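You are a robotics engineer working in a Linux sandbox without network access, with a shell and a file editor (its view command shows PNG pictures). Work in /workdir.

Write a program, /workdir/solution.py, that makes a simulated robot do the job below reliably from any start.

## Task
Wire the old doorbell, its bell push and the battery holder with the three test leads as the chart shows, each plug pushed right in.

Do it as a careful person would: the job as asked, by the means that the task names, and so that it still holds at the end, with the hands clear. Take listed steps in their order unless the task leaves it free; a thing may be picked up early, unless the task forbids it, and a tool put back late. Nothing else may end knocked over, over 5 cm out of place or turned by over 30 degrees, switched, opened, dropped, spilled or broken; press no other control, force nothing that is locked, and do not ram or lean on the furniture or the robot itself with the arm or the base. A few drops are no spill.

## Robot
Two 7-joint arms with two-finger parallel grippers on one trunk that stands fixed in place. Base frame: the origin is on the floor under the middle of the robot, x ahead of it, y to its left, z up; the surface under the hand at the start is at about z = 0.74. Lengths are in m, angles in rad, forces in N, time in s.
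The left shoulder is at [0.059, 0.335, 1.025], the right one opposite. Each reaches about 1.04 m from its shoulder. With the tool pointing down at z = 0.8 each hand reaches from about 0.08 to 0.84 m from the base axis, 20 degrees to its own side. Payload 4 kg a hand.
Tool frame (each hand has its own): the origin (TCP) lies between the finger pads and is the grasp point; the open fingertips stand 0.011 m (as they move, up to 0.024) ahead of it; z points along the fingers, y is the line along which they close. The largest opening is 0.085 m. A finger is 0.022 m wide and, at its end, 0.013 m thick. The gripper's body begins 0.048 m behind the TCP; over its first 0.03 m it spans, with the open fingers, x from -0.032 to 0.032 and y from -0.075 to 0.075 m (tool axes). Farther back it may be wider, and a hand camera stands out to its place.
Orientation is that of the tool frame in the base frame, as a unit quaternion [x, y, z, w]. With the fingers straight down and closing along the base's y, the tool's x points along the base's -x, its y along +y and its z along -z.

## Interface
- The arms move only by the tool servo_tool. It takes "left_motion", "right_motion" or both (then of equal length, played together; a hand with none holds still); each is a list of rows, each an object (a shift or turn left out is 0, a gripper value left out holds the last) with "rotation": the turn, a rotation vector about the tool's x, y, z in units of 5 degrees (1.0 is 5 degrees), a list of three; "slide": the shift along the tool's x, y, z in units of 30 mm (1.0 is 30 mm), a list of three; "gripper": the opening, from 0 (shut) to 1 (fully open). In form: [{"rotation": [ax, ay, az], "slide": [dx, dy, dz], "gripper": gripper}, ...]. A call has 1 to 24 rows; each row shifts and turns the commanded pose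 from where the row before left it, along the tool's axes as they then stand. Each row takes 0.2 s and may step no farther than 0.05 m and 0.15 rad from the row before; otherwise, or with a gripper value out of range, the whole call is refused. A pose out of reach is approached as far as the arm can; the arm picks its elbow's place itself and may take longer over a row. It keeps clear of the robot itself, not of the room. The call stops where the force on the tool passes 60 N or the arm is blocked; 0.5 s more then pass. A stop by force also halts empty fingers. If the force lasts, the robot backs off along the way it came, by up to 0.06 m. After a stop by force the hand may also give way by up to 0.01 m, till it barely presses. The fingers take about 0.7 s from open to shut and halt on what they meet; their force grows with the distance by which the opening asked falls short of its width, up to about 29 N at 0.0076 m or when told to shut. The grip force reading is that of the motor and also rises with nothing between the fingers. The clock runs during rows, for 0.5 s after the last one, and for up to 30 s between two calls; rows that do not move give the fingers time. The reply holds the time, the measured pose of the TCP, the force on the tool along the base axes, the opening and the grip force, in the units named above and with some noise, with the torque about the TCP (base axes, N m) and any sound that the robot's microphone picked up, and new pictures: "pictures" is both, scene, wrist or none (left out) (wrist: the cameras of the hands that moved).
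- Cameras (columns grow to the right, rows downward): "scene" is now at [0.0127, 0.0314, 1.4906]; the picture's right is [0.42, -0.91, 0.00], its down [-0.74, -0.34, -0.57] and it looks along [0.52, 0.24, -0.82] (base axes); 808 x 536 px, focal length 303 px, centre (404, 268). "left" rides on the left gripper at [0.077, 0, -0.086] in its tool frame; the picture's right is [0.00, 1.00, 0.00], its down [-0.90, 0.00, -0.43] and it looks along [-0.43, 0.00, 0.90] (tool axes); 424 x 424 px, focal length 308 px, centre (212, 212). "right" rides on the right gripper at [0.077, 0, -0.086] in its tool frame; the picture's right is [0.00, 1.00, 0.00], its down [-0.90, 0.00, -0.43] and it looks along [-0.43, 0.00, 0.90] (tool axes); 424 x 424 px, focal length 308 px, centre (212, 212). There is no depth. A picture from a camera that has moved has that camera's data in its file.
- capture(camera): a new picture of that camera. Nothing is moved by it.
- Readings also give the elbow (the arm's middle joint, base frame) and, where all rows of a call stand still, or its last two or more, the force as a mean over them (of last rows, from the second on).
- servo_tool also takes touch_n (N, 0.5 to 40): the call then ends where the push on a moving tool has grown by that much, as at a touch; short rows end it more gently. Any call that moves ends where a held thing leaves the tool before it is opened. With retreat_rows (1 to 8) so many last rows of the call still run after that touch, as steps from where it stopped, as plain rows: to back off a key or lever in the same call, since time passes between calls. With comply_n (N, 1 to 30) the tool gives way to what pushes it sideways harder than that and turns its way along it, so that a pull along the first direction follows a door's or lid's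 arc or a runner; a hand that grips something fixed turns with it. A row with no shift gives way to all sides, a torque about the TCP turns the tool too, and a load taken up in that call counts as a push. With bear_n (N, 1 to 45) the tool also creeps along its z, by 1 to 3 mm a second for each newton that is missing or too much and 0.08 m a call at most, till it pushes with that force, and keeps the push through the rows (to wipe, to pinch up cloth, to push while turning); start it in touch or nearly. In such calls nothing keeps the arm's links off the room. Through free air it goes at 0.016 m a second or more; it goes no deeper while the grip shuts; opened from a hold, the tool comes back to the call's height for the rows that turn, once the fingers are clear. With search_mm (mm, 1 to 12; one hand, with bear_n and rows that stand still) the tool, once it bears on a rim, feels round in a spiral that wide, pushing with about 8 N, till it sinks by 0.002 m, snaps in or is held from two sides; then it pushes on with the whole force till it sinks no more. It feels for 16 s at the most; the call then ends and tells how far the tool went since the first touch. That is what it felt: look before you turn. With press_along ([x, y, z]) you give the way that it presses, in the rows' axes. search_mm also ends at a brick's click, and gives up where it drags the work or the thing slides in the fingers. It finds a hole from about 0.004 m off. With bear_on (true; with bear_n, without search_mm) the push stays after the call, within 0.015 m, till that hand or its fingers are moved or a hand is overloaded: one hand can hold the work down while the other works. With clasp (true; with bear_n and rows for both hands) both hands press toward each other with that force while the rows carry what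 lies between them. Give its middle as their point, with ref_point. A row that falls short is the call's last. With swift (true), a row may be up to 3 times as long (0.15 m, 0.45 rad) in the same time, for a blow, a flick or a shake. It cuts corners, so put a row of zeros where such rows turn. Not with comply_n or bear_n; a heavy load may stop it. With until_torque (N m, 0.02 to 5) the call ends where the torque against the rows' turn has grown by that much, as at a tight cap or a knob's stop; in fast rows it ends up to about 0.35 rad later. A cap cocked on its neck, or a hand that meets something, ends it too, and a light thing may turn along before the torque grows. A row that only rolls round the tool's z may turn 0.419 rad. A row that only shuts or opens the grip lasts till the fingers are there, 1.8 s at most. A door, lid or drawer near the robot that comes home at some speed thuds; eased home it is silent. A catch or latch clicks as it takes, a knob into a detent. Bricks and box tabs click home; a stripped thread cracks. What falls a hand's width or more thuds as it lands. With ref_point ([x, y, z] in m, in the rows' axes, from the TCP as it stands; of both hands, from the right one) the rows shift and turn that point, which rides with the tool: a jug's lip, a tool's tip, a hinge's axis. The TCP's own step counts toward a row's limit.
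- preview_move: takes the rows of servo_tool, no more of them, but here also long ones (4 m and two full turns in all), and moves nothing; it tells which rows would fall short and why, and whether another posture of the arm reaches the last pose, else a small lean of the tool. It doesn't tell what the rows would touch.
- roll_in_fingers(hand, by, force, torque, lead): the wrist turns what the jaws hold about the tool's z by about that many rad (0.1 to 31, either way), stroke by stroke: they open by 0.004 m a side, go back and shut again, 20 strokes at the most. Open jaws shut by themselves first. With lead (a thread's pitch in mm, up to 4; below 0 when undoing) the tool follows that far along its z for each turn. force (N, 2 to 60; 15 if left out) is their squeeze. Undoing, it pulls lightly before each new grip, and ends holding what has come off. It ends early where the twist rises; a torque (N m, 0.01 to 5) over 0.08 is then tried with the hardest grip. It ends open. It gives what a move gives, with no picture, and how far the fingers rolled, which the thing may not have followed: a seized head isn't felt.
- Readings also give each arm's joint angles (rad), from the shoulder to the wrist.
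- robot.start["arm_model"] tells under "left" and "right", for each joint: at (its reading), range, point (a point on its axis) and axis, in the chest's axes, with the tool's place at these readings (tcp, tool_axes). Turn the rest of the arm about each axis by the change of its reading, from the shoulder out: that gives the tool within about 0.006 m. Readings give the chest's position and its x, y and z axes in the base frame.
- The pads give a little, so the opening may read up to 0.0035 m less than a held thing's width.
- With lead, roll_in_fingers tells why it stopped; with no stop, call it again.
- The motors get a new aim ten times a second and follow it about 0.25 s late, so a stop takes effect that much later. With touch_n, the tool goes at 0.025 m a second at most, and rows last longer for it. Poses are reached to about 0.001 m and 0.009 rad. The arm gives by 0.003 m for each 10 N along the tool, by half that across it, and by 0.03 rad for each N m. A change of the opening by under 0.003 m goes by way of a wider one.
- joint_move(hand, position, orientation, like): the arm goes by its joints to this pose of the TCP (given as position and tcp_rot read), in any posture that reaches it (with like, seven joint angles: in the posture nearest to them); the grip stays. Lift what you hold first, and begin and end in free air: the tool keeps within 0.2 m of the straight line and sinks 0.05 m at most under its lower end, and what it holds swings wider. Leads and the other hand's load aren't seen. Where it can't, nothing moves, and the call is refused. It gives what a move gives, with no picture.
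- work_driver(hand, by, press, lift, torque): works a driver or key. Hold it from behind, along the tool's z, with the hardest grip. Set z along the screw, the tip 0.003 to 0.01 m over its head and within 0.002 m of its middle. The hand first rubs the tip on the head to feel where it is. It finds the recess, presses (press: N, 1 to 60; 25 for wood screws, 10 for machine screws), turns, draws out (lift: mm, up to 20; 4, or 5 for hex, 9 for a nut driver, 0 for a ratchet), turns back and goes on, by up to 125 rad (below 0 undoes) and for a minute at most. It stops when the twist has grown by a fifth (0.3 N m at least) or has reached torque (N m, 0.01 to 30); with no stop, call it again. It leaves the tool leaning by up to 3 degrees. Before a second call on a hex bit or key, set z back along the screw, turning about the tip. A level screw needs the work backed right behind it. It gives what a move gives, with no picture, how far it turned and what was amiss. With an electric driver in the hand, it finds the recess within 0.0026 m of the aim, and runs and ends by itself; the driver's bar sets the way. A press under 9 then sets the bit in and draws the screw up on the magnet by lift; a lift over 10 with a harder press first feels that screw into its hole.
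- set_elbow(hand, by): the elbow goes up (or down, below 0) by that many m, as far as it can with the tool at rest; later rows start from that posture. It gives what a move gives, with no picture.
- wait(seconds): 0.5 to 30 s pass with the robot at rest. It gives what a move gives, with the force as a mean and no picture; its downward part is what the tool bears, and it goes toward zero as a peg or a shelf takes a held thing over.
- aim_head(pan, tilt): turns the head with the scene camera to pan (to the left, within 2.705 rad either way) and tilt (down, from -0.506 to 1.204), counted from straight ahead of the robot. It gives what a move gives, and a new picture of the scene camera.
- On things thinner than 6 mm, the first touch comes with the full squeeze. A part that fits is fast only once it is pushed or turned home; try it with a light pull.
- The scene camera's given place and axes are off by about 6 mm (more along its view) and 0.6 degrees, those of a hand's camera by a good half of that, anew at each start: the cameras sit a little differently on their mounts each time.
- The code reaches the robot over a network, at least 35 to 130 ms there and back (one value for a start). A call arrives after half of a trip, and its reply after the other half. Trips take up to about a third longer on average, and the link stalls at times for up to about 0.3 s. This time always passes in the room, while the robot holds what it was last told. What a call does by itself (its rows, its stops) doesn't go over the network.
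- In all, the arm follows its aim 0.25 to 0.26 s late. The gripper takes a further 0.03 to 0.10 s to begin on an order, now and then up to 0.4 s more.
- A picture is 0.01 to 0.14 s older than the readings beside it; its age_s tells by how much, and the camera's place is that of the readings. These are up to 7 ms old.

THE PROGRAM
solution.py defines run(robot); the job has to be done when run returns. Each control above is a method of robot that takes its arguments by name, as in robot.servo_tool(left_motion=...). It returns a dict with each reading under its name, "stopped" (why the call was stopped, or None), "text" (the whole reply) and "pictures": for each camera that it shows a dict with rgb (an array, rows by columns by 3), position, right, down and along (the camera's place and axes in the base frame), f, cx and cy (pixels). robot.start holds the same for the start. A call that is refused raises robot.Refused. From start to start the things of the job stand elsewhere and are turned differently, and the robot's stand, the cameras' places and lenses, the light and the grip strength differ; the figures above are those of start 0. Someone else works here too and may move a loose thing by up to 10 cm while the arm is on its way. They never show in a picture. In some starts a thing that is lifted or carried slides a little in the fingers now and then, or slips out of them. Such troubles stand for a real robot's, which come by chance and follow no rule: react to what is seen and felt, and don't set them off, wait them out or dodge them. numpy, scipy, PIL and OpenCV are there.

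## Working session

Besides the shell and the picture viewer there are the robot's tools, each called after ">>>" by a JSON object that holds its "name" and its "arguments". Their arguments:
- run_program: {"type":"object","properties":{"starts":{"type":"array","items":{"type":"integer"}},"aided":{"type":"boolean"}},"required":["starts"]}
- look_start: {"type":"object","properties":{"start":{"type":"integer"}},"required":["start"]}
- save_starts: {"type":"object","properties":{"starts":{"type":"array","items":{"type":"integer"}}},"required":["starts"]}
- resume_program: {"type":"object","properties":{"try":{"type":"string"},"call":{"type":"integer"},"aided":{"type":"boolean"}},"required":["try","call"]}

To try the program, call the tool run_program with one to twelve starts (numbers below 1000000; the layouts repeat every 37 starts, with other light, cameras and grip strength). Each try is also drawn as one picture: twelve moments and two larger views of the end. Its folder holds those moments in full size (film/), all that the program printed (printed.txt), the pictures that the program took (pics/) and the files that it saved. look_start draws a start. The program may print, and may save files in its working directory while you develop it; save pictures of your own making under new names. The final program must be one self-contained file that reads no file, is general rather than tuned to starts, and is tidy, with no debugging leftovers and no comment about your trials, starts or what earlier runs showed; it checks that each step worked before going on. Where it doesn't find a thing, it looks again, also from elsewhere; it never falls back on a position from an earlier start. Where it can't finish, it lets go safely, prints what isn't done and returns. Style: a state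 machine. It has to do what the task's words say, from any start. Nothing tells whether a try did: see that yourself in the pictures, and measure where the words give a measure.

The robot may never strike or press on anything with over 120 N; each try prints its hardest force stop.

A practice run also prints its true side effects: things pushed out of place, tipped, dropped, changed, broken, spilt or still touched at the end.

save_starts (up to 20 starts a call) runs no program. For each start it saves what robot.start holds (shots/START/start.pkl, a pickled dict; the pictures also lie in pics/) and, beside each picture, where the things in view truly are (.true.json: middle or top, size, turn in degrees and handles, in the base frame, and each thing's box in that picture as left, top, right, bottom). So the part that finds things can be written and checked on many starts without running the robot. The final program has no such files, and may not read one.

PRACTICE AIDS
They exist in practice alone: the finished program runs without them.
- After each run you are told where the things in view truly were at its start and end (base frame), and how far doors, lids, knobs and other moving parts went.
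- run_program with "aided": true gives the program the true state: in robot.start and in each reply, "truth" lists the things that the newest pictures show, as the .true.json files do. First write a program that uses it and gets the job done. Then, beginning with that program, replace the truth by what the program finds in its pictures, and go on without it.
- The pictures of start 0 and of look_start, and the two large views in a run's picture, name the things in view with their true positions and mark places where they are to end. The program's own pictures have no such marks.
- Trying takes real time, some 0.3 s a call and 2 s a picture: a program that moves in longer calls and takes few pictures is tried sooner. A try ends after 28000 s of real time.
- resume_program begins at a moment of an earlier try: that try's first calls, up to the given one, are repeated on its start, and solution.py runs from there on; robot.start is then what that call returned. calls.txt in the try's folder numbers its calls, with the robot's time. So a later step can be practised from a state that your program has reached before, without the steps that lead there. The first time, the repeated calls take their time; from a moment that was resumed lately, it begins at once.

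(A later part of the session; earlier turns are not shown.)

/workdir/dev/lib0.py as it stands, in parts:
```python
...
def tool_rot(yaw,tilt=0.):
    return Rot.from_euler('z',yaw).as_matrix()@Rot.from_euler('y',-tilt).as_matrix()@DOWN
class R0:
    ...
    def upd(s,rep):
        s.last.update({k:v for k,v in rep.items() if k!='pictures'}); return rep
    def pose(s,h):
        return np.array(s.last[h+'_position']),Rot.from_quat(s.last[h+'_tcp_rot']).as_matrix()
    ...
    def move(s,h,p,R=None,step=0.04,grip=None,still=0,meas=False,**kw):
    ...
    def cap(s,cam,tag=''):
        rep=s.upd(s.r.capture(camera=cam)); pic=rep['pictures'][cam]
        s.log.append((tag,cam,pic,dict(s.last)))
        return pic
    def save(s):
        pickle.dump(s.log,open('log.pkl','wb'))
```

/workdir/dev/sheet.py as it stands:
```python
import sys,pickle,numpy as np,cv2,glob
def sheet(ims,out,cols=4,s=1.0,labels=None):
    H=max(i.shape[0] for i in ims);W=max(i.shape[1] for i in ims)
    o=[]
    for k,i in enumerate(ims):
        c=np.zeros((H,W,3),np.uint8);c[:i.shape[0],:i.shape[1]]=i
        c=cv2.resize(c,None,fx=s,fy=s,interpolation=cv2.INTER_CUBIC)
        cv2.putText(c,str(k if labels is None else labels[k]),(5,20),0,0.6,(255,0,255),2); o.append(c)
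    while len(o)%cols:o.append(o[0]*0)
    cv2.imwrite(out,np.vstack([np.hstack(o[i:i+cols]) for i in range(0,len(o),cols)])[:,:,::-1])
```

View /workdir/view/a.png

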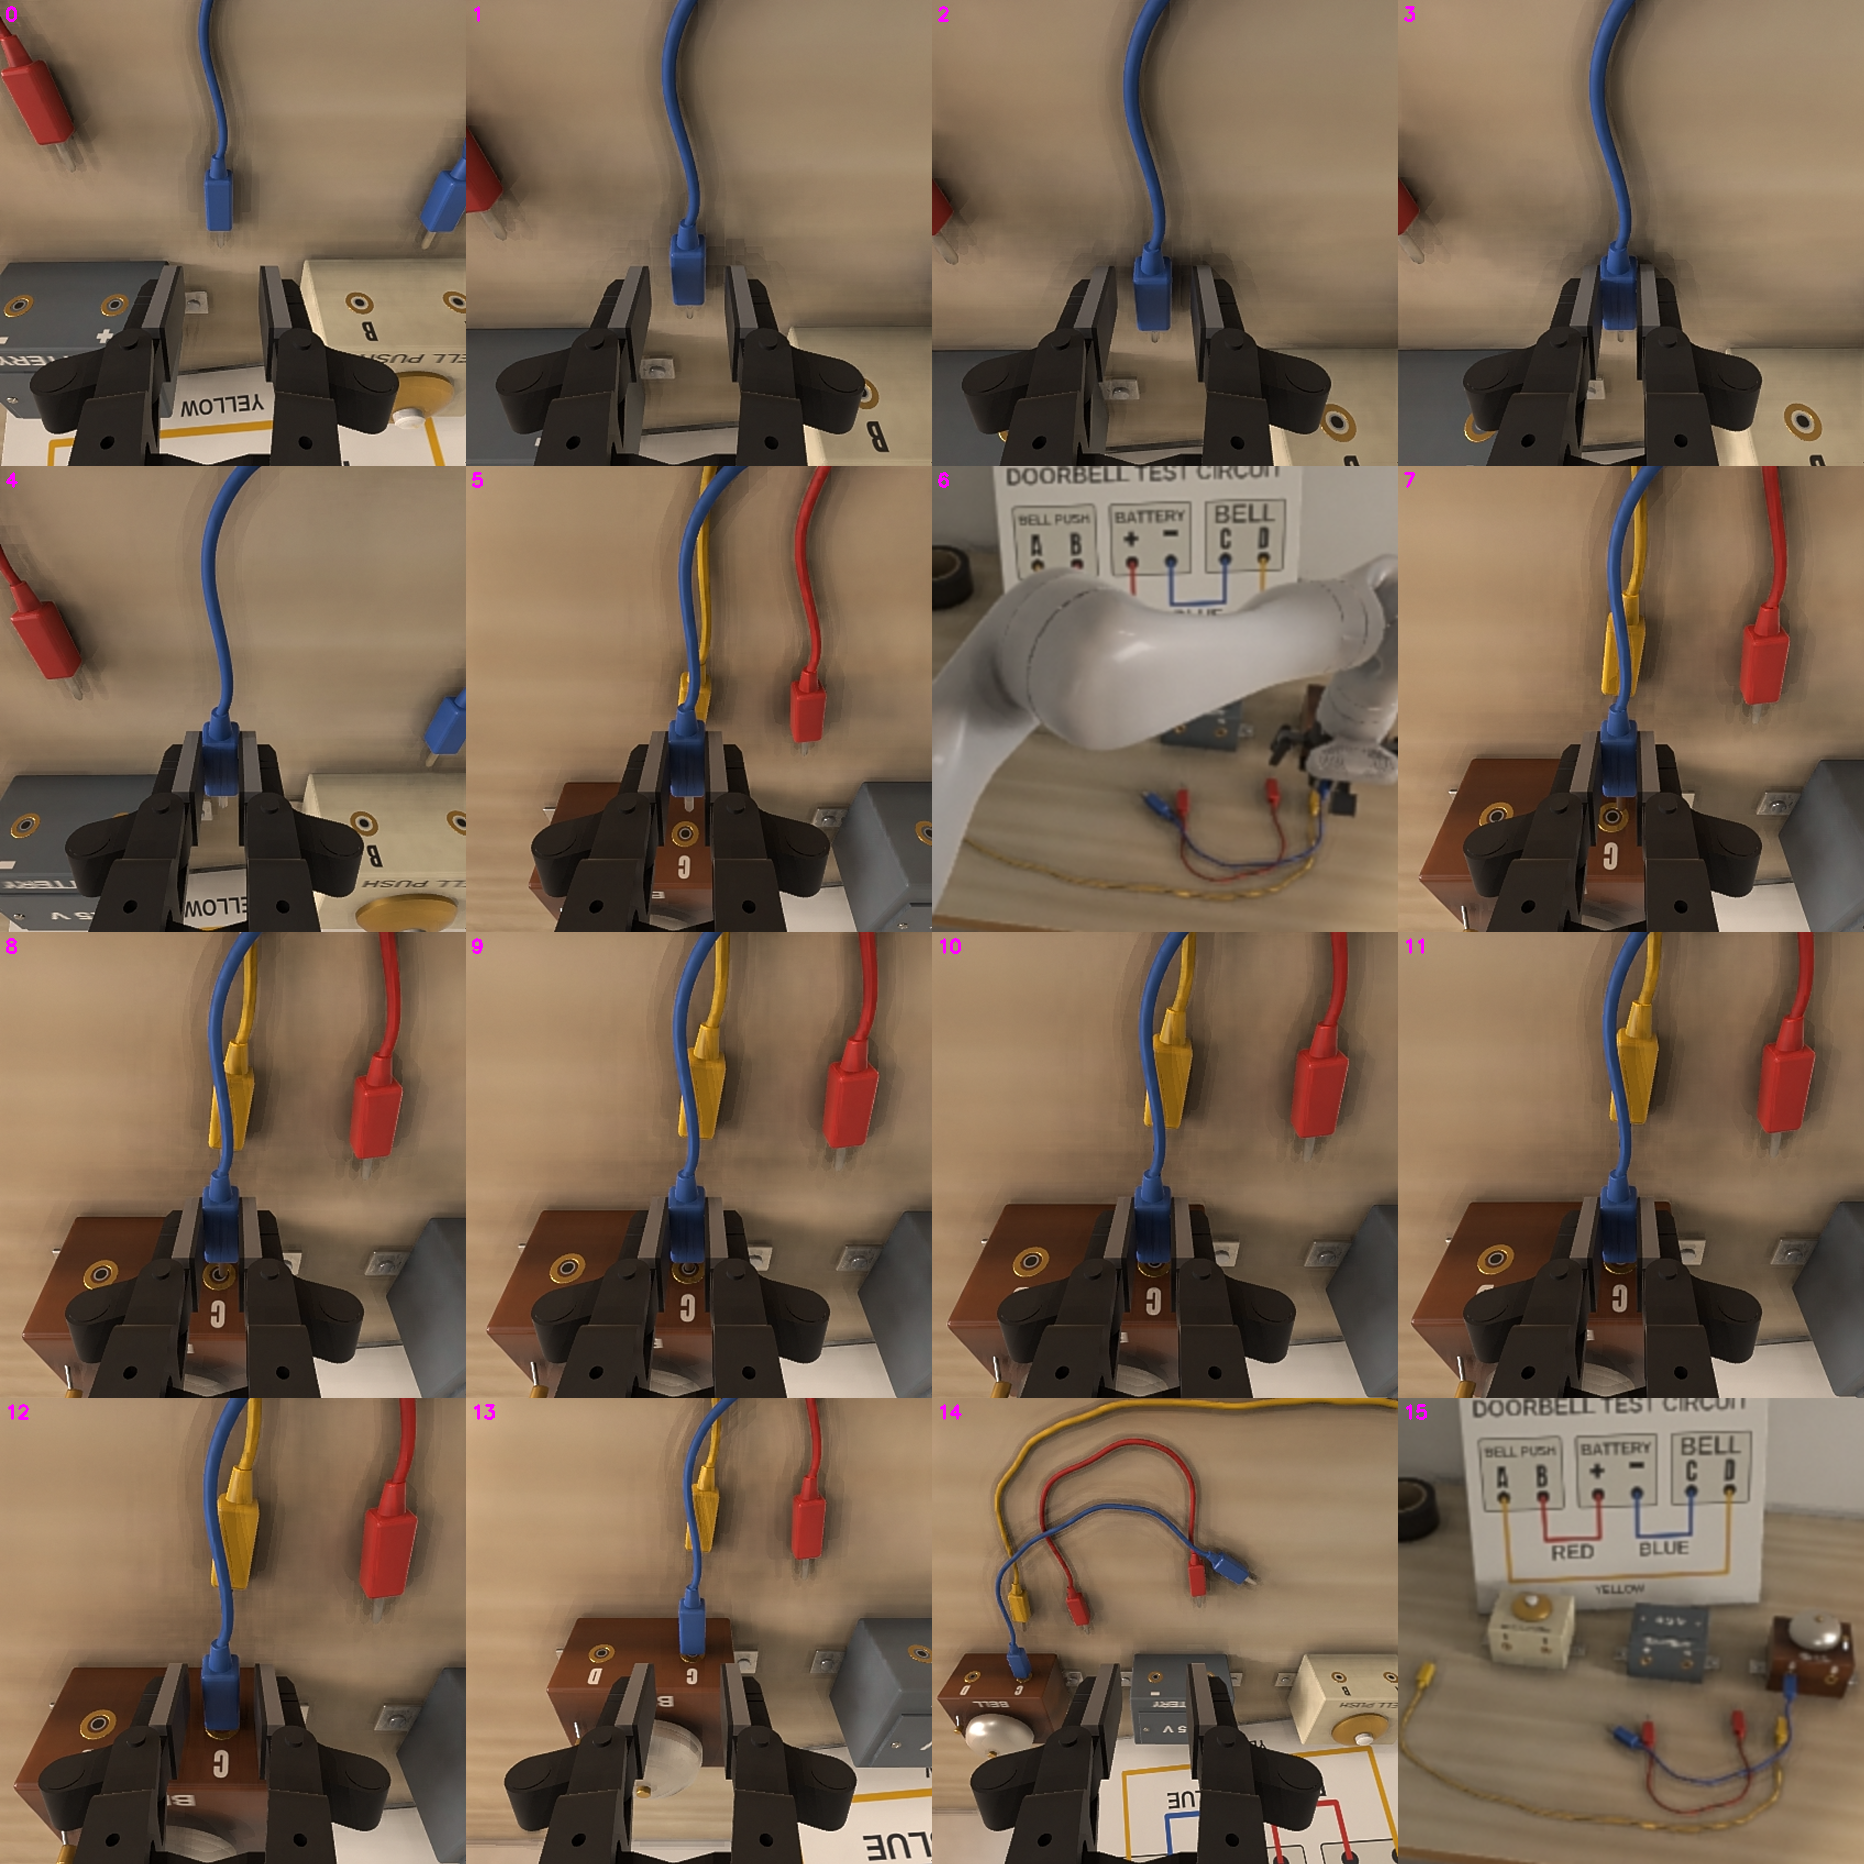

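```bash
cd /workdir; sed -n 28,38p runs/006_start3/calls.txt | tr '\n' ';'; cat > dev/m1.py <<'E'
def run(robot):
    r=R0(robot)
    h='left'
    print(r.last['text'])
    for k in range(12):
        rep=r.move(h,r.cmd[h][0]+[0.002,0,0],still=3)
        print(rep[h+'_wrist_torque'],[l for l in rep['text'].split('\n') if 'sound' in l or 'click' in l or 'heard' in l])
        if k in (3,7,11): r.cap(h)
        if rep[h+'_ft_force'][0]<-40: break
    print(rep['text'])
    for k in range(5):
        r.move(h,r.cmd[h][0]+[-0.006,0,0],still=3)
    r.move(h,r.cmd[h][0],grip=0.3,still=3); r.cap(h)
    r.move(h,r.cmd[h][0]+[-0.02,0,0.06],still=3); r.cap(h)
    r.save()
E
cat dev/lib0.py dev/m1.py > solution.py
```

```text
28 27.7 s servo_tool;29 29.1 s servo_tool;30 29.1 s capture;31 30.5 s servo_tool;32 31.8 s servo_tool;33 33.2 s servo_tool;34 33.2 s capture;35 34.6 s servo_tool;36 35.9 s servo_tool;37 38.3 s servo_tool;38 38.4 s capture;
```

>>> {"name": "resume_program", "arguments": {"try": "006_start3", "call": 33}}

```text
start 3: the program ran to its end; ended at 59 s after 24 calls; force stops 0; side effects: none; picture: runs/007_start3/film.png
truly, at the start (base frame, m): red test lead middle [0.553, -0.039, 0.743]; red test plug middle [0.627, 0.033, 0.747], turned -84.0 degrees; red test plug middle [0.663, -0.08, 0.747], turned -82.0 degrees; blue test lead middle [0.588, 0.168, 0.743]; blue test plug middle [0.682, 0.226, 0.747], turned -91.0 degrees; blue test plug middle [0.679, 0.106, 0.747], turned -91.0 degrees; yellow test lead middle [0.529, 0.111, 0.742]; yellow test plug middle [0.688, 0.343, 0.747], turned -93.0 degrees; yellow test plug middle [0.658, -0.139, 0.747], turned -97.0 degrees
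truly, at the end (base frame, m): red test lead middle [0.553, -0.039, 0.743]; red test plug middle [0.627, 0.033, 0.747], turned -81.0 degrees; red test plug middle [0.663, -0.08, 0.747], turned -82.0 degrees; blue test lead middle [0.592, -0.073, 0.755]; blue test plug middle [0.611, 0.067, 0.748], turned -35.0 degrees; blue test plug middle [0.71, -0.143, 0.776], turned -91.0 degrees; yellow test lead middle [0.529, 0.111, 0.742]; yellow test plug middle [0.658, -0.139, 0.747], turned -97.0 degrees; wiring chart middle [0.948, 0.117, 0.873], turned -78.0 degrees
 0.4] [-0.012 -0.002 -0.001] None 43.3 [-21.5, 0.0, 4.3] 0.014 40.6 2.44
[-0.01, 0.52, 0.05] []
move left [ 0.6957 -0.1425  0.7954] err [-13.8   0.5   0.4] [-0.014  0.    -0.002] None 44.8 [-22.9, 2.1, 5.1] 0.014 40.7 2.442
[-0.01, 0.53, 0.07] []
move left [ 0.6957 -0.1425  0.7955] err [-15.8   0.5   0.5] [-0.014  0.    -0.002] None 46.2 [-24.1, 0.9, 5.4] 0.014 40.4 2.445
[0.02, 0.55, 0.05] []
move left [ 0.6957 -0.1425  0.7955] err [-17.8   0.5   0.5] [-0.014  0.    -0.002] None 46.9 [-24.1, 1.8, 6.4] 0.014 41.0 2.445
[0.01, 0.52, 0.07] []
move left [ 0.6958 -0.1424  0.7955] err [-19.7   0.6   0.5] [-0.014  0.    -0.004] None 48.3 [-28.1, 2.3, 6.8] 0.014 40.9 2.447
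[0.1, 0.63, 0.13] []
clock: 48.3
left_position: [0.6958, -0.1424, 0.7955]
left_tcp_rot: [0.003, 0.993, -0.006, 0.121]
left_ft_force: [-28.1, 2.3, 6.8]
left_mean force: [-27.74, 2.29, 6.5]
left_wrist_torque: [0.1, 0.63, 0.13]
left_opening: 0.014
left_gripper_force: 40.9
left_joint angles: [0.689, 1.463, -0.25, 0.038, 0.393, 1.447, 2.447]
left_elbow: [0.3867, 0.0679, 1.0721]
right_position: [0.4182, -0.3497, 1.0465]
right_tcp_rot: [0.0, 1.0, 0.001, 0.001]
right_ft_force: [0.2, 0.1, 0.8]
right_mean force: [-0.42, -0.18, -0.12]
right_wrist_torque: [-0.01, -0.01, -0.02]
right_opening: 0.0852
right_gripper_force: 0.0
right_joint angles: [-0.92, 0.291, -1.105, 1.688, 0.267, 1.326, 2.908]
right_elbow: [0.1231, -0.4276, 1.4309]
left joints allow a turn about the tool's z of: [0.524, -5.411]
chest position: [-0.0007, 0.0001, 1.0248]
chest axes: [[1.0, 0.0, 0.0008], [0.0, 1.0, -0.0001], [-0.0008, 0.0001, 1.0]]
head pan, tilt: [0.138, 0.88]
move left [ 0.6955 -0.1423  0.7952] err [-14.    0.7   0.2] [-0.02  -0.008 -0.004] None 49.7 [-16.2, 0.2, 4.6] 0.014 40.5 2.409
move left [ 0.695  -0.142   0.7944] err [-8.5  1.  -0.6] [-0.025 -0.02  -0.007] None 51.1 [-4.4, -6.9, 1.3] 0.014 40.5 2.384
move left [ 0.6947 -0.1419  0.7942] err [-2.8  1.1 -0.8] [-0.029 -0.03  -0.008] None 52.4 [7.1, -10.3, -2.1] 0.014 40.7 2.381
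move left [ 0.6939 -0.1414  0.7943] err [ 2.4  1.6 -0.7] [-0.035 -0.04  -0.012] None 53.8 [15.9, -14.1, -5.8] 0.014 41.3 2.368
move left [ 0.6924 -0.1412  0.7943] err [ 6.9  1.8 -0.7] [-0.037 -0.044 -0.011] None 55.1 [18.2, -14.6, -5.8] 0.014 40.9 2.356
move left [ 0.6924 -0.1413  0.7945] err [ 6.9  1.7 -0.5] [-0.037 -0.04  -0.009] None 57.5 [0.0, -0.6, 0.1] 0.0259 0.0 2.361
move left [ 0.661  -0.1354  0.8509] err [-4.5  7.6 -4.1] [-0.014 -0.034  0.   ] None 59.2 [-0.8, 0.4, -0.2] 0.0259 0.1 2.311
```

```bash
cd /workdir; cat > dev/m1.py <<'E'
def run(robot):
    r=R0(robot)
    r.move('right',[0.42,-0.35,1.05])
    h='left'
    tilt=np.radians(20)
    def goto(p,R=None,n=0,**kw):
        r.move(h,p,R,still=2,**kw)
        for i in range(n):
            e=np.array(p)-r.pose(h)[0]
            if np.linalg.norm(e)<0.0005: break
            r.move(h,r.cmd[h][0]+e*0.7,still=1)
    def extra(rep):
        print([l for l in rep['text'].split('\n') if not l.startswith(('left_','right_','chest','head','clock','left joints'))], rep.get('left_mean force'))
    def pick(c,yaw):
        R=tool_rot(yaw,tilt);d=np.array([np.cos(yaw),np.sin(yaw),0])
        tip=np.array([c[0],c[1],0.7452])-d*0.0105
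        p=tip-R[:,2]*0.024
        goto(p+[0,0,0.06],R,grip=0.35)
        goto(p+[0,0,0.012],R)
        r.move(h,p,R,step=0.004,still=2)
        r.move(h,p,R,grip=0,still=3); r.cap(h)
        pm,Rm=r.pose(h)
        return Rm.T@(np.array([c[0],c[1],0.747])+d*0.0245-pm)
    tipT=pick((0.682,0.226),np.radians(-1))
    print('tip in tool',tipT)
    goto(r.cmd[h][0]+[-0.02,0,0.04])
    R=tool_rot(0,tilt)
    S=np.array([0.7195,0.1832,0.7753])
    p=S-R@tipT; print('TCP at touch',p)
    goto(p+[-0.02,0,0.0],R); 
    goto(p+[-0.004,0,0],R,n=3); r.cap(h)
    for k in range(20):
        rep=r.move(h,r.cmd[h][0]+[0.002,0,0],R,still=3); extra(rep)
        if rep['left_ft_force'][0]<-32: break
    r.cap(h)
    r.move(h,r.pose(h)[0],still=3)
    r.move(h,r.cmd[h][0],grip=0.3,still=3); r.cap(h)
    goto(r.cmd[h][0]+[-0.02,0,0.06]); r.cap(h)
    goto([0.62,0.15,0.88]); r.cap(h)
    r.save()
E
cat dev/lib0.py dev/m1.py > solution.py
```

```text
(no output)
```

>>> {"name": "run_program", "arguments": {"starts": [3]}}

```text
start 3: the program ran to its end; ended at 47 s after 40 calls; force stops 0; side effects: none; picture: runs/008_start3/film.png
truly, at the start (base frame, m): red test lead middle [0.553, -0.039, 0.743]; red test plug middle [0.627, 0.033, 0.747], turned -84.0 degrees; red test plug middle [0.663, -0.08, 0.747], turned -82.0 degrees; blue test lead middle [0.588, 0.168, 0.743]; blue test plug middle [0.682, 0.226, 0.747], turned -91.0 degrees; blue test plug middle [0.679, 0.106, 0.747], turned -91.0 degrees; yellow test lead middle [0.529, 0.111, 0.742]; yellow test plug middle [0.688, 0.343, 0.747], turned -93.0 degrees; yellow test plug middle [0.658, -0.139, 0.747], turned -97.0 degrees
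truly, at the end (base frame, m): red test lead middle [0.553, -0.039, 0.743]; red test plug middle [0.627, 0.033, 0.747], turned -84.0 degrees; red test plug middle [0.663, -0.08, 0.747], turned -82.0 degrees; blue test lead middle [0.604, 0.14, 0.753]; blue test plug middle [0.712, 0.183, 0.776], turned -90.0 degrees; blue test plug middle [0.678, 0.105, 0.747], turned -74.0 degrees; yellow test lead middle [0.529, 0.111, 0.742]; yellow test plug middle [0.688, 0.343, 0.747], turned -93.0 degrees; yellow test plug middle [0.658, -0.139, 0.747], turned -97.0 degrees; wiring chart middle [0.948, 0.117, 0.873], turned -78.0 degrees
[-0.004  0.001 -0.001] None 23.6 [-3.2, -0.9, 3.1] 0.0138 40.6 2.496
[] [-3.8, -1.42, 2.7]
move left [0.6859 0.1832 0.7969] err [0.2 0.3 0.6] [-0.004  0.001 -0.001] None 24.9 [-1.5, -1.9, 0.9] 0.0138 41.1 2.499
[] [-2.58, -1.67, 2.16]
move left [0.6873 0.1831 0.7971] err [-0.4  0.2  0.8] [-0.004  0.001 -0.001] None 26.3 [-2.6, -0.7, 2.1] 0.0138 40.6 2.501
[] [-2.67, -1.57, 2.35]
move left [0.6883 0.1831 0.7972] err [-1.4  0.2  0.9] [-0.006  0.003 -0.003] None 27.7 [-5.2, -1.8, 2.9] 0.0138 40.8 2.506
[] [-5.08, -2.02, 3.0]
move left [0.6892 0.1832 0.7972] err [-2.5  0.3  0.9] [-0.004  0.005 -0.001] None 29.0 [-7.0, -1.6, 4.5] 0.0138 40.6 2.506
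[] [-7.14, -1.45, 3.79]
move left [0.6898 0.183  0.7973] err [-3.9  0.1  1. ] [0.    0.007 0.   ] None 30.4 [-7.8, -1.1, 2.7] 0.0138 40.8 2.505
[] [-8.29, -0.46, 2.69]
move left [0.6928 0.183  0.7972] err [-2.9  0.1  0.9] [0.    0.003 0.   ] None 31.7 [-7.8, -0.5, 4.0] 0.0138 40.6 2.508
[] [-8.14, -0.3, 3.65]
move left [0.6943 0.1831 0.7972] err [-3.4  0.2  0.9] [ 0.     0.005 -0.002] None 33.1 [-9.3, -0.7, 4.4] 0.0138 41.0 2.513
['heard: snap'] [-9.04, -1.3, 4.15]
move left [0.6943 0.183  0.7973] err [-5.4  0.1  1. ] [ 0.002  0.007 -0.002] None 34.4 [-12.6, -0.6, 5.2] 0.0138 40.8 2.512
[] [-12.75, -0.31, 5.92]
move left [0.6944 0.183  0.7973] err [-7.3  0.1  1. ] [ 0.002  0.01  -0.002] None 35.8 [-16.3, 0.0, 7.0] 0.0138 40.9 2.515
[] [-16.56, -0.06, 7.06]
move left [0.6944 0.183  0.7974] err [-9.3  0.1  1.1] [ 0.002  0.012 -0.002] None 37.1 [-20.2, 1.7, 9.0] 0.0138 40.7 2.517
[] [-20.47, 0.54, 8.29]
move left [0.6945 0.183  0.7975] err [-11.2   0.1   1.2] [ 0.002  0.014 -0.002] None 38.5 [-25.1, 1.2, 9.0] 0.0138 40.8 2.52
[] [-24.38, 0.35, 9.6]
move left [0.6946 0.1829 0.7975] err [-13.1   0.    1.2] [0.006 0.017 0.001] None 39.9 [-26.6, 1.9, 10.4] 0.0138 40.8 2.52
[] [-26.99, 1.15, 10.61]
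move left [0.6948 0.1829 0.7972] err [-14.9   0.    0.9] [ 0.004  0.024 -0.001] None 41.2 [-32.2, 1.2, 12.3] 0.0138 40.9 2.525
[] [-31.86, 1.51, 12.12]
move left [0.6944 0.183  0.7966] err [-0.4  0.1 -0.6] [-0.002  0.005 -0.   ] None 42.6 [0.0, -0.6, -2.3] 0.0138 40.6 2.534
move left [0.6942 0.183  0.7974] err [-0.6  0.1  0.2] [ 0.    -0.003 -0.002] None 44.2 [0.0, 0.3, -0.5] 0.0262 0.0 2.525
move left [0.6725 0.182  0.8568] err [-2.3 -0.9 -0.4] [ 0.    -0.003 -0.002] None 45.6 [0.5, -0.1, -0.3] 0.0262 0.1 2.534
move left [0.6159 0.1505 0.8795] err [-4.1  0.5 -0.5] [ 0.    -0.001  0.   ] None 47.0 [0.1, -0.4, 0.6] 0.0262 0.1 2.414
```

```bash
cd /workdir; cut -c1-200 runs/008_start3/printed.txt | head -34;  python3 - <<'E'
import sys; sys.path.insert(0,'dev')
from sheet import *
L=pickle.load(open('runs/008_start3/log.pkl','rb'))
sheet([cv2.resize(l[2]['rgb'][150:380,100:330],(520,520),interpolation=cv2.INTER_CUBIC) for l in L],'view/a.png',3,1)
E
```

```text
move right [ 0.4181 -0.3503  1.046 ] err [-1.9 -0.3 -4. ] [0.004 0.002 0.   ] None 1.4 [0.0, 0.1, 0.0] 0.0852 0.1 2.915
move left [0.6654 0.2288 0.828 ] err [2.1 2.5 0.2] [-0.001 -0.001  0.001] None 3.9 [-0.2, -0.8, 0.1] 0.0297 0.0 2.58
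move left [0.6635 0.2266 0.7796] err [ 0.2  0.3 -0.2] [-0.001 -0.001  0.001] None 5.3 [0.8, -0.8, 0.8] 0.0297 0.0 2.552
move left [0.6634 0.2265 0.768 ] err [0.1 0.2 0.2] [-0.001 -0.001  0.001] None 7.0 [0.8, -0.3, 0.4] 0.0297 0.1 2.539
move left [0.6634 0.2265 0.7681] err [0.1 0.2 0.3] [-0.001 -0.001  0.001] None 8.6 [0.1, -0.4, 0.1] 0.0138 41.3 2.539
tip in tool [-0.0333 -0.0002  0.0346]
move left [0.6419 0.2271 0.809 ] err [-1.4  0.8  1.2] [-0.001 -0.001  0.001] None 10.0 [-0.1, 1.4, -0.4] 0.0138 41.2 2.539
TCP at touch [0.6764 0.1834 0.7964]
move left [0.6572 0.1833 0.7963] err [ 0.8 -0.1 -0.1] [-0.004  0.003 -0.001] None 11.4 [0.3, 0.4, -0.5] 0.0138 40.5 2.457
move left [0.673  0.1837 0.796 ] err [ 0.6  0.3 -0.4] [-0.004  0.003 -0.001] None 12.5 [-0.5, -0.1, -1.0] 0.0138 41.3 2.48
move left [0.6731 0.1836 0.7962] err [ 1.1  0.4 -0.5] [-0.004  0.001 -0.001] None 13.5 [-1.1, 0.4, 0.7] 0.0138 40.8 2.48
move left [0.6721 0.1836 0.7973] err [0.6 0.6 0.4] [-0.004  0.001 -0.001] None 14.4 [0.6, -0.4, -0.8] 0.0138 41.4 2.478
move left [0.6728 0.1838 0.796 ] err [ 1.1  0.9 -0.3] [-0.004  0.003 -0.001] None 15.4 [-0.3, -0.2, 0.5] 0.0138 40.9 2.478
move left [0.6749 0.1842 0.796 ] err [ 1.2  1.3 -0.3] [-0.004  0.001 -0.001] None 16.8 [-0.6, 0.0, 0.3] 0.0138 41.1 2.482
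[] [0.06, -0.1, -0.09]
move left [0.6769 0.1833 0.7962] err [ 1.2  0.4 -0.1] [-0.004  0.001 -0.001] None 18.2 [-1.3, -0.6, -0.6] 0.0138 40.9 2.484
[] [-0.07, -0.06, -0.35]
move left [0.6789 0.1837 0.796 ] err [ 1.2  0.8 -0.3] [-0.004  0.001 -0.003] None 19.5 [0.2, -1.0, 1.0] 0.0138 40.6 2.489
[] [-1.32, -0.64, 1.06]
move left [0.6798 0.1835 0.7964] err [0.1 0.6 0.1] [-0.004  0.001 -0.001] None 20.9 [-0.6, -0.7, 0.9] 0.0138 40.6 2.491
[] [-1.48, -1.13, 1.03]
move left [0.682  0.1832 0.797 ] err [0.3 0.3 0.7] [-0.006  0.001 -0.003] None 22.2 [-1.4, -2.3, 1.6] 0.0138 40.5 2.496
[] [-1.44, -1.77, 1.45]
move left [0.6834 0.1834 0.797 ] err [-0.3  0.5  0.7] [-0.004  0.001 -0.001] None 23.6 [-3.2, -0.9, 3.1] 0.0138 40.6 2.496
[] [-3.8, -1.42, 2.7]
move left [0.6859 0.1832 0.7969] err [0.2 0.3 0.6] [-0.004  0.001 -0.001] None 24.9 [-1.5, -1.9, 0.9] 0.0138 41.1 2.499
[] [-2.58, -1.67, 2.16]
move left [0.6873 0.1831 0.7971] err [-0.4  0.2  0.8] [-0.004  0.001 -0.001] None 26.3 [-2.6, -0.7, 2.1] 0.0138 40.6 2.501
[] [-2.67, -1.57, 2.35]
move left [0.6883 0.1831 0.7972] err [-1.4  0.2  0.9] [-0.006  0.003 -0.003] None 27.7 [-5.2, -1.8, 2.9] 0.0138 40.8 2.506
[] [-5.08, -2.02, 3.0]
move left [0.6892 0.1832 0.7972] err [-2.5  0.3  0.9] [-0.004  0.005 -0.001] None 29.0 [-7.0, -1.6, 4.5] 0.0138 40.6 2.506
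[] [-7.14, -1.45, 3.79]
move left [0.6898 0.183  0.7973] err [-3.9  0.1  1. ] [0.    0.007 0.   ] None 30.4 [-7.8, -1.1, 2.7] 0.0138 40.8 2.505
```

View /workdir/view/a.png

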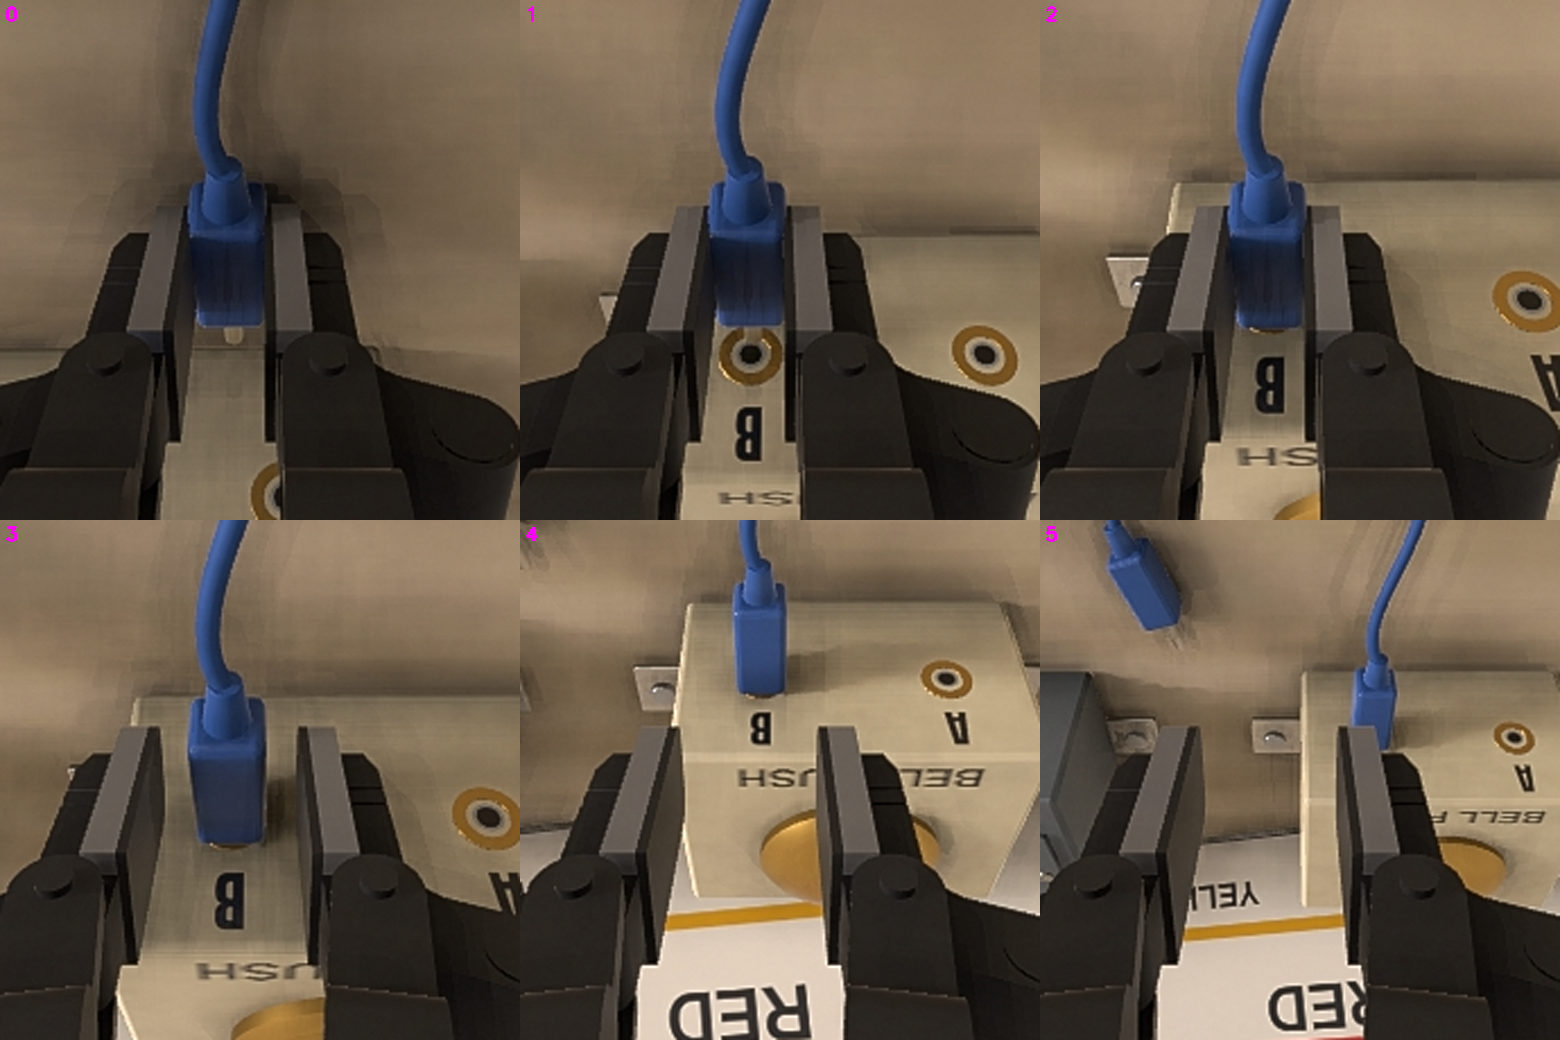

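```bash
cd /workdir; cat > dev/m1.py <<'E'
def run(robot):
    r=R0(robot)
    def both(x,y,z,tilt):
        rows={}
        for h,s in (('left',1),('right',-1)):
            p=np.array([x,s*y,z]);R=tool_rot(0,np.radians(tilt))
            rows[h+'_motion']=r.rows(*r.cmd[h],p,R); r.cmd[h]=(p,R)
        n=max(map(len,rows.values()))+2
        for k in rows: rows[k]+=[{}]*(n-len(rows[k]))
        r.upd(robot.servo_tool(**rows))
        r.cap('left');r.cap('right')
    both(0.536,0.16,0.955,25)
    both(0.55,0.19,1.01,0)
    r.save()
E
cat dev/lib0.py dev/m1.py > solution.py
```

```text
(no output)
```

>>> {"name": "run_program", "arguments": {"starts": [0,5,8,14,16,18,19,21,23,29,30,33]}}

```text
start 0: the program ran to its end; ended at 4 s after 6 calls; force stops 0; side effects: none; picture: runs/009_start0/film.png
truly, at the start (base frame, m): red test lead middle [0.456, -0.017, 0.744]; red test plug middle [0.504, 0.082, 0.747], turned -56.0 degrees; red test plug middle [0.566, -0.013, 0.747], turned -58.0 degrees; blue test lead middle [0.482, 0.113, 0.749]; blue test plug middle [0.522, 0.215, 0.747], turned -54.0 degrees; blue test plug middle [0.593, 0.118, 0.747], turned -54.0 degrees; yellow test lead middle [0.462, 0.172, 0.743]; yellow test plug middle [0.63, 0.395, 0.747], turned -97.0 degrees; yellow test plug middle [0.555, -0.102, 0.747], turned -103.0 degrees; wiring chart middle [0.871, 0.113, 0.873], turned -99.0 degrees
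truly, at the end (base frame, m): red test lead middle [0.456, -0.017, 0.744]; red test plug middle [0.504, 0.082, 0.747], turned -56.0 degrees; red test plug middle [0.566, -0.013, 0.747], turned -58.0 degrees; blue test lead middle [0.482, 0.113, 0.749]; blue test plug middle [0.522, 0.215, 0.747], turned -54.0 degrees; blue test plug middle [0.593, 0.118, 0.747], turned -54.0 degrees; yellow test lead middle [0.462, 0.172, 0.743]; yellow test plug middle [0.63, 0.395, 0.747], turned -97.0 degrees; yellow test plug middle [0.555, -0.102, 0.747], turned -103.0 degrees; wiring chart middle [0.871, 0.113, 0.873], turned -99.0 degrees

start 5: the program ran to its end; ended at 4 s after 6 calls; force stops 0; side effects: none; picture: runs/009_start5/film.png
truly, at the start (base frame, m): red test lead middle [0.497, 0.018, 0.743]; red test plug middle [0.607, 0.029, 0.747], turned -117.0 degrees; red test plug middle [0.553, -0.078, 0.747], turned -117.0 degrees; blue test lead middle [0.507, 0.172, 0.743]; blue test plug middle [0.613, 0.204, 0.747], turned -106.0 degrees; blue test plug middle [0.58, 0.089, 0.747], turned -106.0 degrees; yellow test lead middle [0.65, 0.151, 0.742]; yellow test plug middle [0.772, 0.379, 0.747], turned -98.0 degrees; yellow test plug middle [0.701, -0.101, 0.747], turned -98.0 degrees
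truly, at the end (base frame, m): red test lead middle [0.497, 0.018, 0.743]; red test plug middle [0.607, 0.029, 0.747], turned -117.0 degrees; red test plug middle [0.553, -0.078, 0.747], turned -117.0 degrees; blue test lead middle [0.507, 0.172, 0.743]; blue test plug middle [0.613, 0.204, 0.747], turned -106.0 degrees; blue test plug middle [0.58, 0.089, 0.747], turned -106.0 degrees; yellow test lead middle [0.65, 0.151, 0.742]; yellow test plug middle [0.772, 0.379, 0.747], turned -98.0 degrees; yellow test plug middle [0.701, -0.101, 0.747], turned -98.0 degrees

start 8: the program ran to its end; ended at 4 s after 6 calls; force stops 0; side effects: none; picture: runs/009_start8/film.png
truly, at the start (base frame, m): red test lead middle [0.39, 0.027, 0.743]; red test plug middle [0.497, 0.047, 0.747], turned -113.0 degrees; red test plug middle [0.455, -0.065, 0.747], turned -115.0 degrees; blue test lead middle [0.333, 0.125, 0.745]; blue test plug middle [0.397, 0.216, 0.747], turned -67.0 degrees; blue test plug middle [0.441, 0.104, 0.747], turned -68.0 degrees; yellow test lead middle [0.374, 0.091, 0.743]; yellow test plug middle [0.496, 0.34, 0.747], turned -87.0 degrees; yellow test plug middle [0.521, -0.144, 0.747], turned -89.0 degrees; wiring chart middle [0.818, 0.158, 0.873], turned -97.0 degrees
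truly, at the end (base frame, m): red test lead middle [0.39, 0.027, 0.743]; red test plug middle [0.497, 0.047, 0.747], turned -113.0 degrees; red test plug middle [0.455, -0.065, 0.747], turned -115.0 degrees; blue test lead middle [0.333, 0.125, 0.745]; blue test plug middle [0.397, 0.216, 0.747], turned -67.0 degrees; blue test plug middle [0.441, 0.104, 0.747], turned -68.0 degrees; yellow test lead middle [0.374, 0.091, 0.743]; yellow test plug middle [0.496, 0.34, 0.747], turned -87.0 degrees; yellow test plug middle [0.521, -0.144, 0.747], turned -89.0 degrees; wiring chart middle [0.818, 0.158, 0.873], turned -97.0 degrees

start 14: the program ran to its end; ended at 5 s after 6 calls; force stops 0; side effects: none; picture: runs/009_start14/film.png
truly, at the start (base frame, m): red test lead middle [0.336, -0.171, 0.745]; red test plug middle [0.418, -0.098, 0.747], turned -81.0 degrees; red test plug middle [0.437, -0.216, 0.747], turned -81.0 degrees; blue test lead middle [0.388, 0.104, 0.745]; blue test plug middle [0.5, 0.109, 0.747], turned -120.0 degrees; blue test plug middle [0.438, 0.011, 0.747], turned -116.0 degrees; yellow test lead middle [0.385, -0.028, 0.742]; yellow test plug middle [0.531, 0.206, 0.747], turned -93.0 degrees; yellow test plug middle [0.505, -0.278, 0.747], turned -93.0 degrees; wiring chart middle [0.804, -0.084, 0.873], turned -94.0 degrees
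truly, at the end (base frame, m): red test lead middle [0.336, -0.171, 0.745]; red test plug middle [0.418, -0.098, 0.747], turned -81.0 degrees; red test plug middle [0.437, -0.216, 0.747], turned -81.0 degrees; blue test lead middle [0.388, 0.104, 0.745]; blue test plug middle [0.5, 0.109, 0.747], turned -120.0 degrees; blue test plug middle [0.438, 0.011, 0.747], turned -116.0 degrees; yellow test lead middle [0.385, -0.028, 0.742]; yellow test plug middle [0.531, 0.206, 0.747], turned -93.0 degrees; yellow test plug middle [0.505, -0.278, 0.747], turned -93.0 degrees; wiring chart middle [0.804, -0.084, 0.873], turned -94.0 degrees; roll of cloth tape middle [0.87, 0.38, 0.764], turned -80.0 degrees

start 16: the program ran to its end; ended at 5 s after 6 calls; force stops 0; side effects: none; picture: runs/009_start16/film.png
truly, at the start (base frame, m): red test lead middle [0.474, -0.173, 0.745]; red test plug middle [0.581, -0.145, 0.747], turned -108.0 degrees; red test plug middle [0.545, -0.258, 0.747], turned -107.0 degrees; blue test lead middle [0.515, 0.037, 0.743]; blue test plug middle [0.588, 0.119, 0.747], turned -74.0 degrees; blue test plug middle [0.62, 0.004, 0.747], turned -74.0 degrees; yellow test lead middle [0.502, -0.208, 0.743]; yellow test plug middle [0.588, 0.056, 0.747], turned -80.0 degrees; yellow test plug middle [0.679, -0.421, 0.747], turned -79.0 degrees
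truly, at the end (base frame, m): red test lead middle [0.474, -0.173, 0.745]; red test plug middle [0.581, -0.145, 0.747], turned -108.0 degrees; red test plug middle [0.545, -0.258, 0.747], turned -107.0 degrees; blue test lead middle [0.515, 0.037, 0.743]; blue test plug middle [0.588, 0.119, 0.747], turned -74.0 degrees; blue test plug middle [0.62, 0.004, 0.747], turned -74.0 degrees; yellow test lead middle [0.502, -0.208, 0.743]; yellow test plug middle [0.588, 0.056, 0.747], turned -80.0 degrees; yellow test plug middle [0.679, -0.421, 0.747], turned -79.0 degrees; wiring chart middle [0.878, -0.157, 0.873], turned -82.0 degrees

start 18: the program ran to its end; ended at 5 s after 6 calls; force stops 0; side effects: none; picture: runs/009_start18/film.png
truly, at the start (base frame, m): red test lead middle [0.467, -0.164, 0.743]; red test plug middle [0.566, -0.116, 0.747], turned -97.0 degrees; red test plug middle [0.552, -0.236, 0.747], turned -97.0 degrees; blue test lead middle [0.48, 0.007, 0.743]; blue test plug middle [0.584, 0.041, 0.747], turned -105.0 degrees; blue test plug middle [0.554, -0.075, 0.747], turned -105.0 degrees; yellow test lead middle [0.378, -0.111, 0.742]; yellow test plug middle [0.476, 0.148, 0.747], turned -82.0 degrees; yellow test plug middle [0.544, -0.333, 0.747], turned -82.0 degrees; wiring chart middle [0.866, -0.063, 0.873], turned -105.0 degrees
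truly, at the end (base frame, m): red test lead middle [0.467, -0.164, 0.743]; red test plug middle [0.566, -0.116, 0.747], turned -97.0 degrees; red test plug middle [0.552, -0.236, 0.747], turned -97.0 degrees; blue test lead middle [0.48, 0.007, 0.743]; blue test plug middle [0.584, 0.041, 0.747], turned -105.0 degrees; blue test plug middle [0.554, -0.075, 0.747], turned -105.0 degrees; yellow test lead middle [0.378, -0.111, 0.742]; yellow test plug middle [0.476, 0.148, 0.747], turned -82.0 degrees; yellow test plug middle [0.544, -0.333, 0.747], turned -82.0 degrees; wiring chart middle [0.866, -0.063, 0.873], turned -105.0 degrees

start 19: the program ran to its end; ended at 4 s after 6 calls; force stops 0; side effects: none; picture: runs/009_start19/film.png
truly, at the start (base frame, m): red test lead middle [0.497, -0.141, 0.743]; red test plug middle [0.601, -0.107, 0.747], turned -105.0 degrees; red test plug middle [0.574, -0.221, 0.747], turned -104.0 degrees; blue test lead middle [0.584, -0.032, 0.743]; blue test plug middle [0.653, 0.058, 0.747], turned -71.0 degrees; blue test plug middle [0.693, -0.055, 0.747], turned -71.0 degrees; yellow test lead middle [0.498, -0.231, 0.742]; yellow test plug middle [0.578, 0.036, 0.747], turned -74.0 degrees; yellow test plug middle [0.684, -0.438, 0.747], turned -77.0 degrees
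truly, at the end (base frame, m): red test lead middle [0.497, -0.141, 0.743]; red test plug middle [0.601, -0.107, 0.747], turned -105.0 degrees; red test plug middle [0.574, -0.221, 0.747], turned -104.0 degrees; blue test lead middle [0.584, -0.032, 0.743]; blue test plug middle [0.653, 0.058, 0.747], turned -71.0 degrees; blue test plug middle [0.693, -0.055, 0.747], turned -71.0 degrees; yellow test lead middle [0.498, -0.231, 0.742]; yellow test plug middle [0.578, 0.036, 0.747], turned -74.0 degrees; yellow test plug middle [0.684, -0.438, 0.747], turned -77.0 degrees

start 21: the program ran to its end; ended at 4 s after 6 calls; force stops 0; side effects: none; picture: runs/009_start21/film.png
truly, at the start (base frame, m): red test lead middle [0.393, -0.076, 0.744]; red test plug middle [0.452, 0.018, 0.747], turned -65.0 degrees; red test plug middle [0.504, -0.093, 0.747], turned -67.0 degrees; blue test lead middle [0.436, 0.055, 0.743]; blue test plug middle [0.528, 0.116, 0.747], turned -90.0 degrees; blue test plug middle [0.528, -0.004, 0.747], turned -90.0 degrees; yellow test lead middle [0.356, 0.159, 0.742]; yellow test plug middle [0.437, 0.424, 0.747], turned -78.0 degrees; yellow test plug middle [0.537, -0.051, 0.747], turned -78.0 degrees; wiring chart middle [0.802, 0.169, 0.873], turned -72.0 degrees
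truly, at the end (base frame, m): red test lead middle [0.393, -0.076, 0.744]; red test plug middle [0.452, 0.018, 0.747], turned -65.0 degrees; red test plug middle [0.504, -0.093, 0.747], turned -67.0 degrees; blue test lead middle [0.436, 0.055, 0.743]; blue test plug middle [0.528, 0.116, 0.747], turned -90.0 degrees; blue test plug middle [0.528, -0.004, 0.747], turned -90.0 degrees; yellow test lead middle [0.356, 0.159, 0.742]; yellow test plug middle [0.437, 0.424, 0.747], turned -78.0 degrees; yellow test plug middle [0.537, -0.051, 0.747], turned -78.0 degrees; wiring chart middle [0.802, 0.169, 0.873], turned -72.0 degrees

start 23: the program ran to its end; ended at 4 s after 6 calls; force stops 0; side effects: none; picture: runs/009_start23/film.png
truly, at the start (base frame, m): red test lead middle [0.533, -0.142, 0.743]; red test plug middle [0.644, -0.136, 0.747], turned -120.0 degrees; red test plug middle [0.584, -0.24, 0.747], turned -120.0 degrees; blue test lead middle [0.582, 0.039, 0.743]; blue test plug middle [0.691, 0.051, 0.747], turned -117.0 degrees; blue test plug middle [0.637, -0.056, 0.747], turned -117.0 degrees; yellow test lead middle [0.483, -0.091, 0.742]; yellow test plug middle [0.631, 0.143, 0.747], turned -93.0 degrees; yellow test plug middle [0.602, -0.341, 0.747], turned -93.0 degrees
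truly, at the end (base frame, m): red test lead middle [0.533, -0.142, 0.743]; red test plug middle [0.644, -0.136, 0.747], turned -120.0 degrees; red test plug middle [0.584, -0.24, 0.747], turned -120.0 degrees; blue test lead middle [0.582, 0.039, 0.743]; blue test plug middle [0.691, 0.051, 0.747], turned -117.0 degrees; blue test plug middle [0.637, -0.056, 0.747], turned -117.0 degrees; yellow test lead middle [0.483, -0.091, 0.742]; yellow test plug middle [0.631, 0.143, 0.747], turned -93.0 degrees; yellow test plug middle [0.602, -0.341, 0.747], turned -93.0 degrees

start 29: the program ran to its end; ended at 4 s after 6 calls; force stops 0; side effects: none; picture: runs/009_start29/film.png
truly, at the start (base frame, m): red test lead middle [0.45, -0.013, 0.743]; red test plug middle [0.56, 0.007, 0.747], turned -112.0 degrees; red test plug middle [0.514, -0.104, 0.747], turned -112.0 degrees; blue test lead middle [0.428, 0.106, 0.744]; blue test plug middle [0.534, 0.166, 0.747], turned -89.0 degrees; blue test plug middle [0.503, 0.018, 0.752], turned -106.0 degrees; yellow test lead middle [0.423, 0.053, 0.742]; yellow test plug middle [0.574, 0.286, 0.747], turned -93.0 degrees; yellow test plug middle [0.549, -0.198, 0.747], turned -93.0 degrees
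truly, at the end (base frame, m): red test lead middle [0.45, -0.013, 0.743]; red test plug middle [0.56, 0.007, 0.747], turned -112.0 degrees; red test plug middle [0.514, -0.104, 0.747], turned -112.0 degrees; blue test lead middle [0.428, 0.106, 0.744]; blue test plug middle [0.534, 0.166, 0.747], turned -89.0 degrees; blue test plug middle [0.503, 0.018, 0.752], turned -106.0 degrees; yellow test lead middle [0.423, 0.053, 0.742]; yellow test plug middle [0.574, 0.286, 0.747], turned -93.0 degrees; yellow test plug middle [0.549, -0.198, 0.747], turned -93.0 degrees; wiring chart middle [0.841, 0.109, 0.873], turned -87.0 degrees

start 30: the program ran to its end; ended at 4 s after 6 calls; force stops 0; side effects: none; picture: runs/009_start30/film.png
truly, at the start (base frame, m): red test lead middle [0.421, -0.108, 0.743]; red test plug middle [0.494, -0.024, 0.747], turned -74.0 degrees; red test plug middle [0.527, -0.14, 0.747], turned -74.0 degrees; blue test lead middle [0.392, 0.05, 0.743]; blue test plug middle [0.463, 0.134, 0.747], turned -73.0 degrees; blue test plug middle [0.498, 0.019, 0.747], turned -73.0 degrees; yellow test lead middle [0.47, -0.107, 0.747]; yellow test plug middle [0.544, 0.132, 0.747], turned -87.0 degrees; yellow test plug middle [0.574, -0.352, 0.747], turned -86.0 degrees; wiring chart middle [0.865, 0.142, 0.873], turned -97.0 degrees
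truly, at the end (base frame, m): red test lead middle [0.421, -0.108, 0.743]; red test plug middle [0.494, -0.024, 0.747], turned -74.0 degrees; red test plug middle [0.527, -0.14, 0.747], turned -74.0 degrees; blue test lead middle [0.392, 0.05, 0.743]; blue test plug middle [0.463, 0.134, 0.747], turned -73.0 degrees; blue test plug middle [0.498, 0.019, 0.747], turned -73.0 degrees; yellow test lead middle [0.47, -0.107, 0.747]; yellow test plug middle [0.544, 0.132, 0.747], turned -87.0 degrees; yellow test plug middle [0.574, -0.352, 0.747], turned -86.0 degrees; wiring chart middle [0.865, 0.142, 0.873], turned -97.0 degrees

start 33: the program ran to its end; ended at 4 s after 6 calls; force stops 0; side effects: none; picture: runs/009_start33/film.png
truly, at the start (base frame, m): red test lead middle [0.462, 0.047, 0.743]; red test plug middle [0.571, 0.066, 0.747], turned -113.0 degrees; red test plug middle [0.524, -0.044, 0.747], turned -113.0 degrees; blue test lead middle [0.398, 0.208, 0.743]; blue test plug middle [0.508, 0.219, 0.747], turned -117.0 degrees; blue test plug middle [0.453, 0.112, 0.747], turned -117.0 degrees; yellow test lead middle [0.367, 0.127, 0.742]; yellow test plug middle [0.454, 0.389, 0.747], turned -79.0 degrees; yellow test plug middle [0.543, -0.087, 0.747], turned -79.0 degrees
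truly, at the end (base frame, m): red test lead middle [0.462, 0.047, 0.743]; red test plug middle [0.571, 0.066, 0.747], turned -113.0 degrees; red test plug middle [0.524, -0.044, 0.747], turned -113.0 degrees; blue test lead middle [0.398, 0.208, 0.743]; blue test plug middle [0.508, 0.219, 0.747], turned -117.0 degrees; blue test plug middle [0.453, 0.112, 0.747], turned -117.0 degrees; yellow test lead middle [0.367, 0.127, 0.742]; yellow test plug middle [0.454, 0.389, 0.747], turned -79.0 degrees; yellow test plug middle [0.543, -0.087, 0.747], turned -79.0 degrees; wiring chart middle [0.882, 0.05, 0.873], turned -86.0 degrees
```

```bash
cd /workdir; python3 - <<'E'
import sys; sys.path.insert(0,'dev')
from sheet import *
ims=[];lab=[]
for d in sorted(glob.glob('runs/0*_start*/log.pkl'))[-12:]:
    L=pickle.load(open(d,'rb')); ims+=[l[2]['rgb'] for l in L[:2]]; lab+=[d.split('/')[1]]*2
sheet(ims,'view/a.png',6,.75,lab)
E
```

```text
(no output)
```

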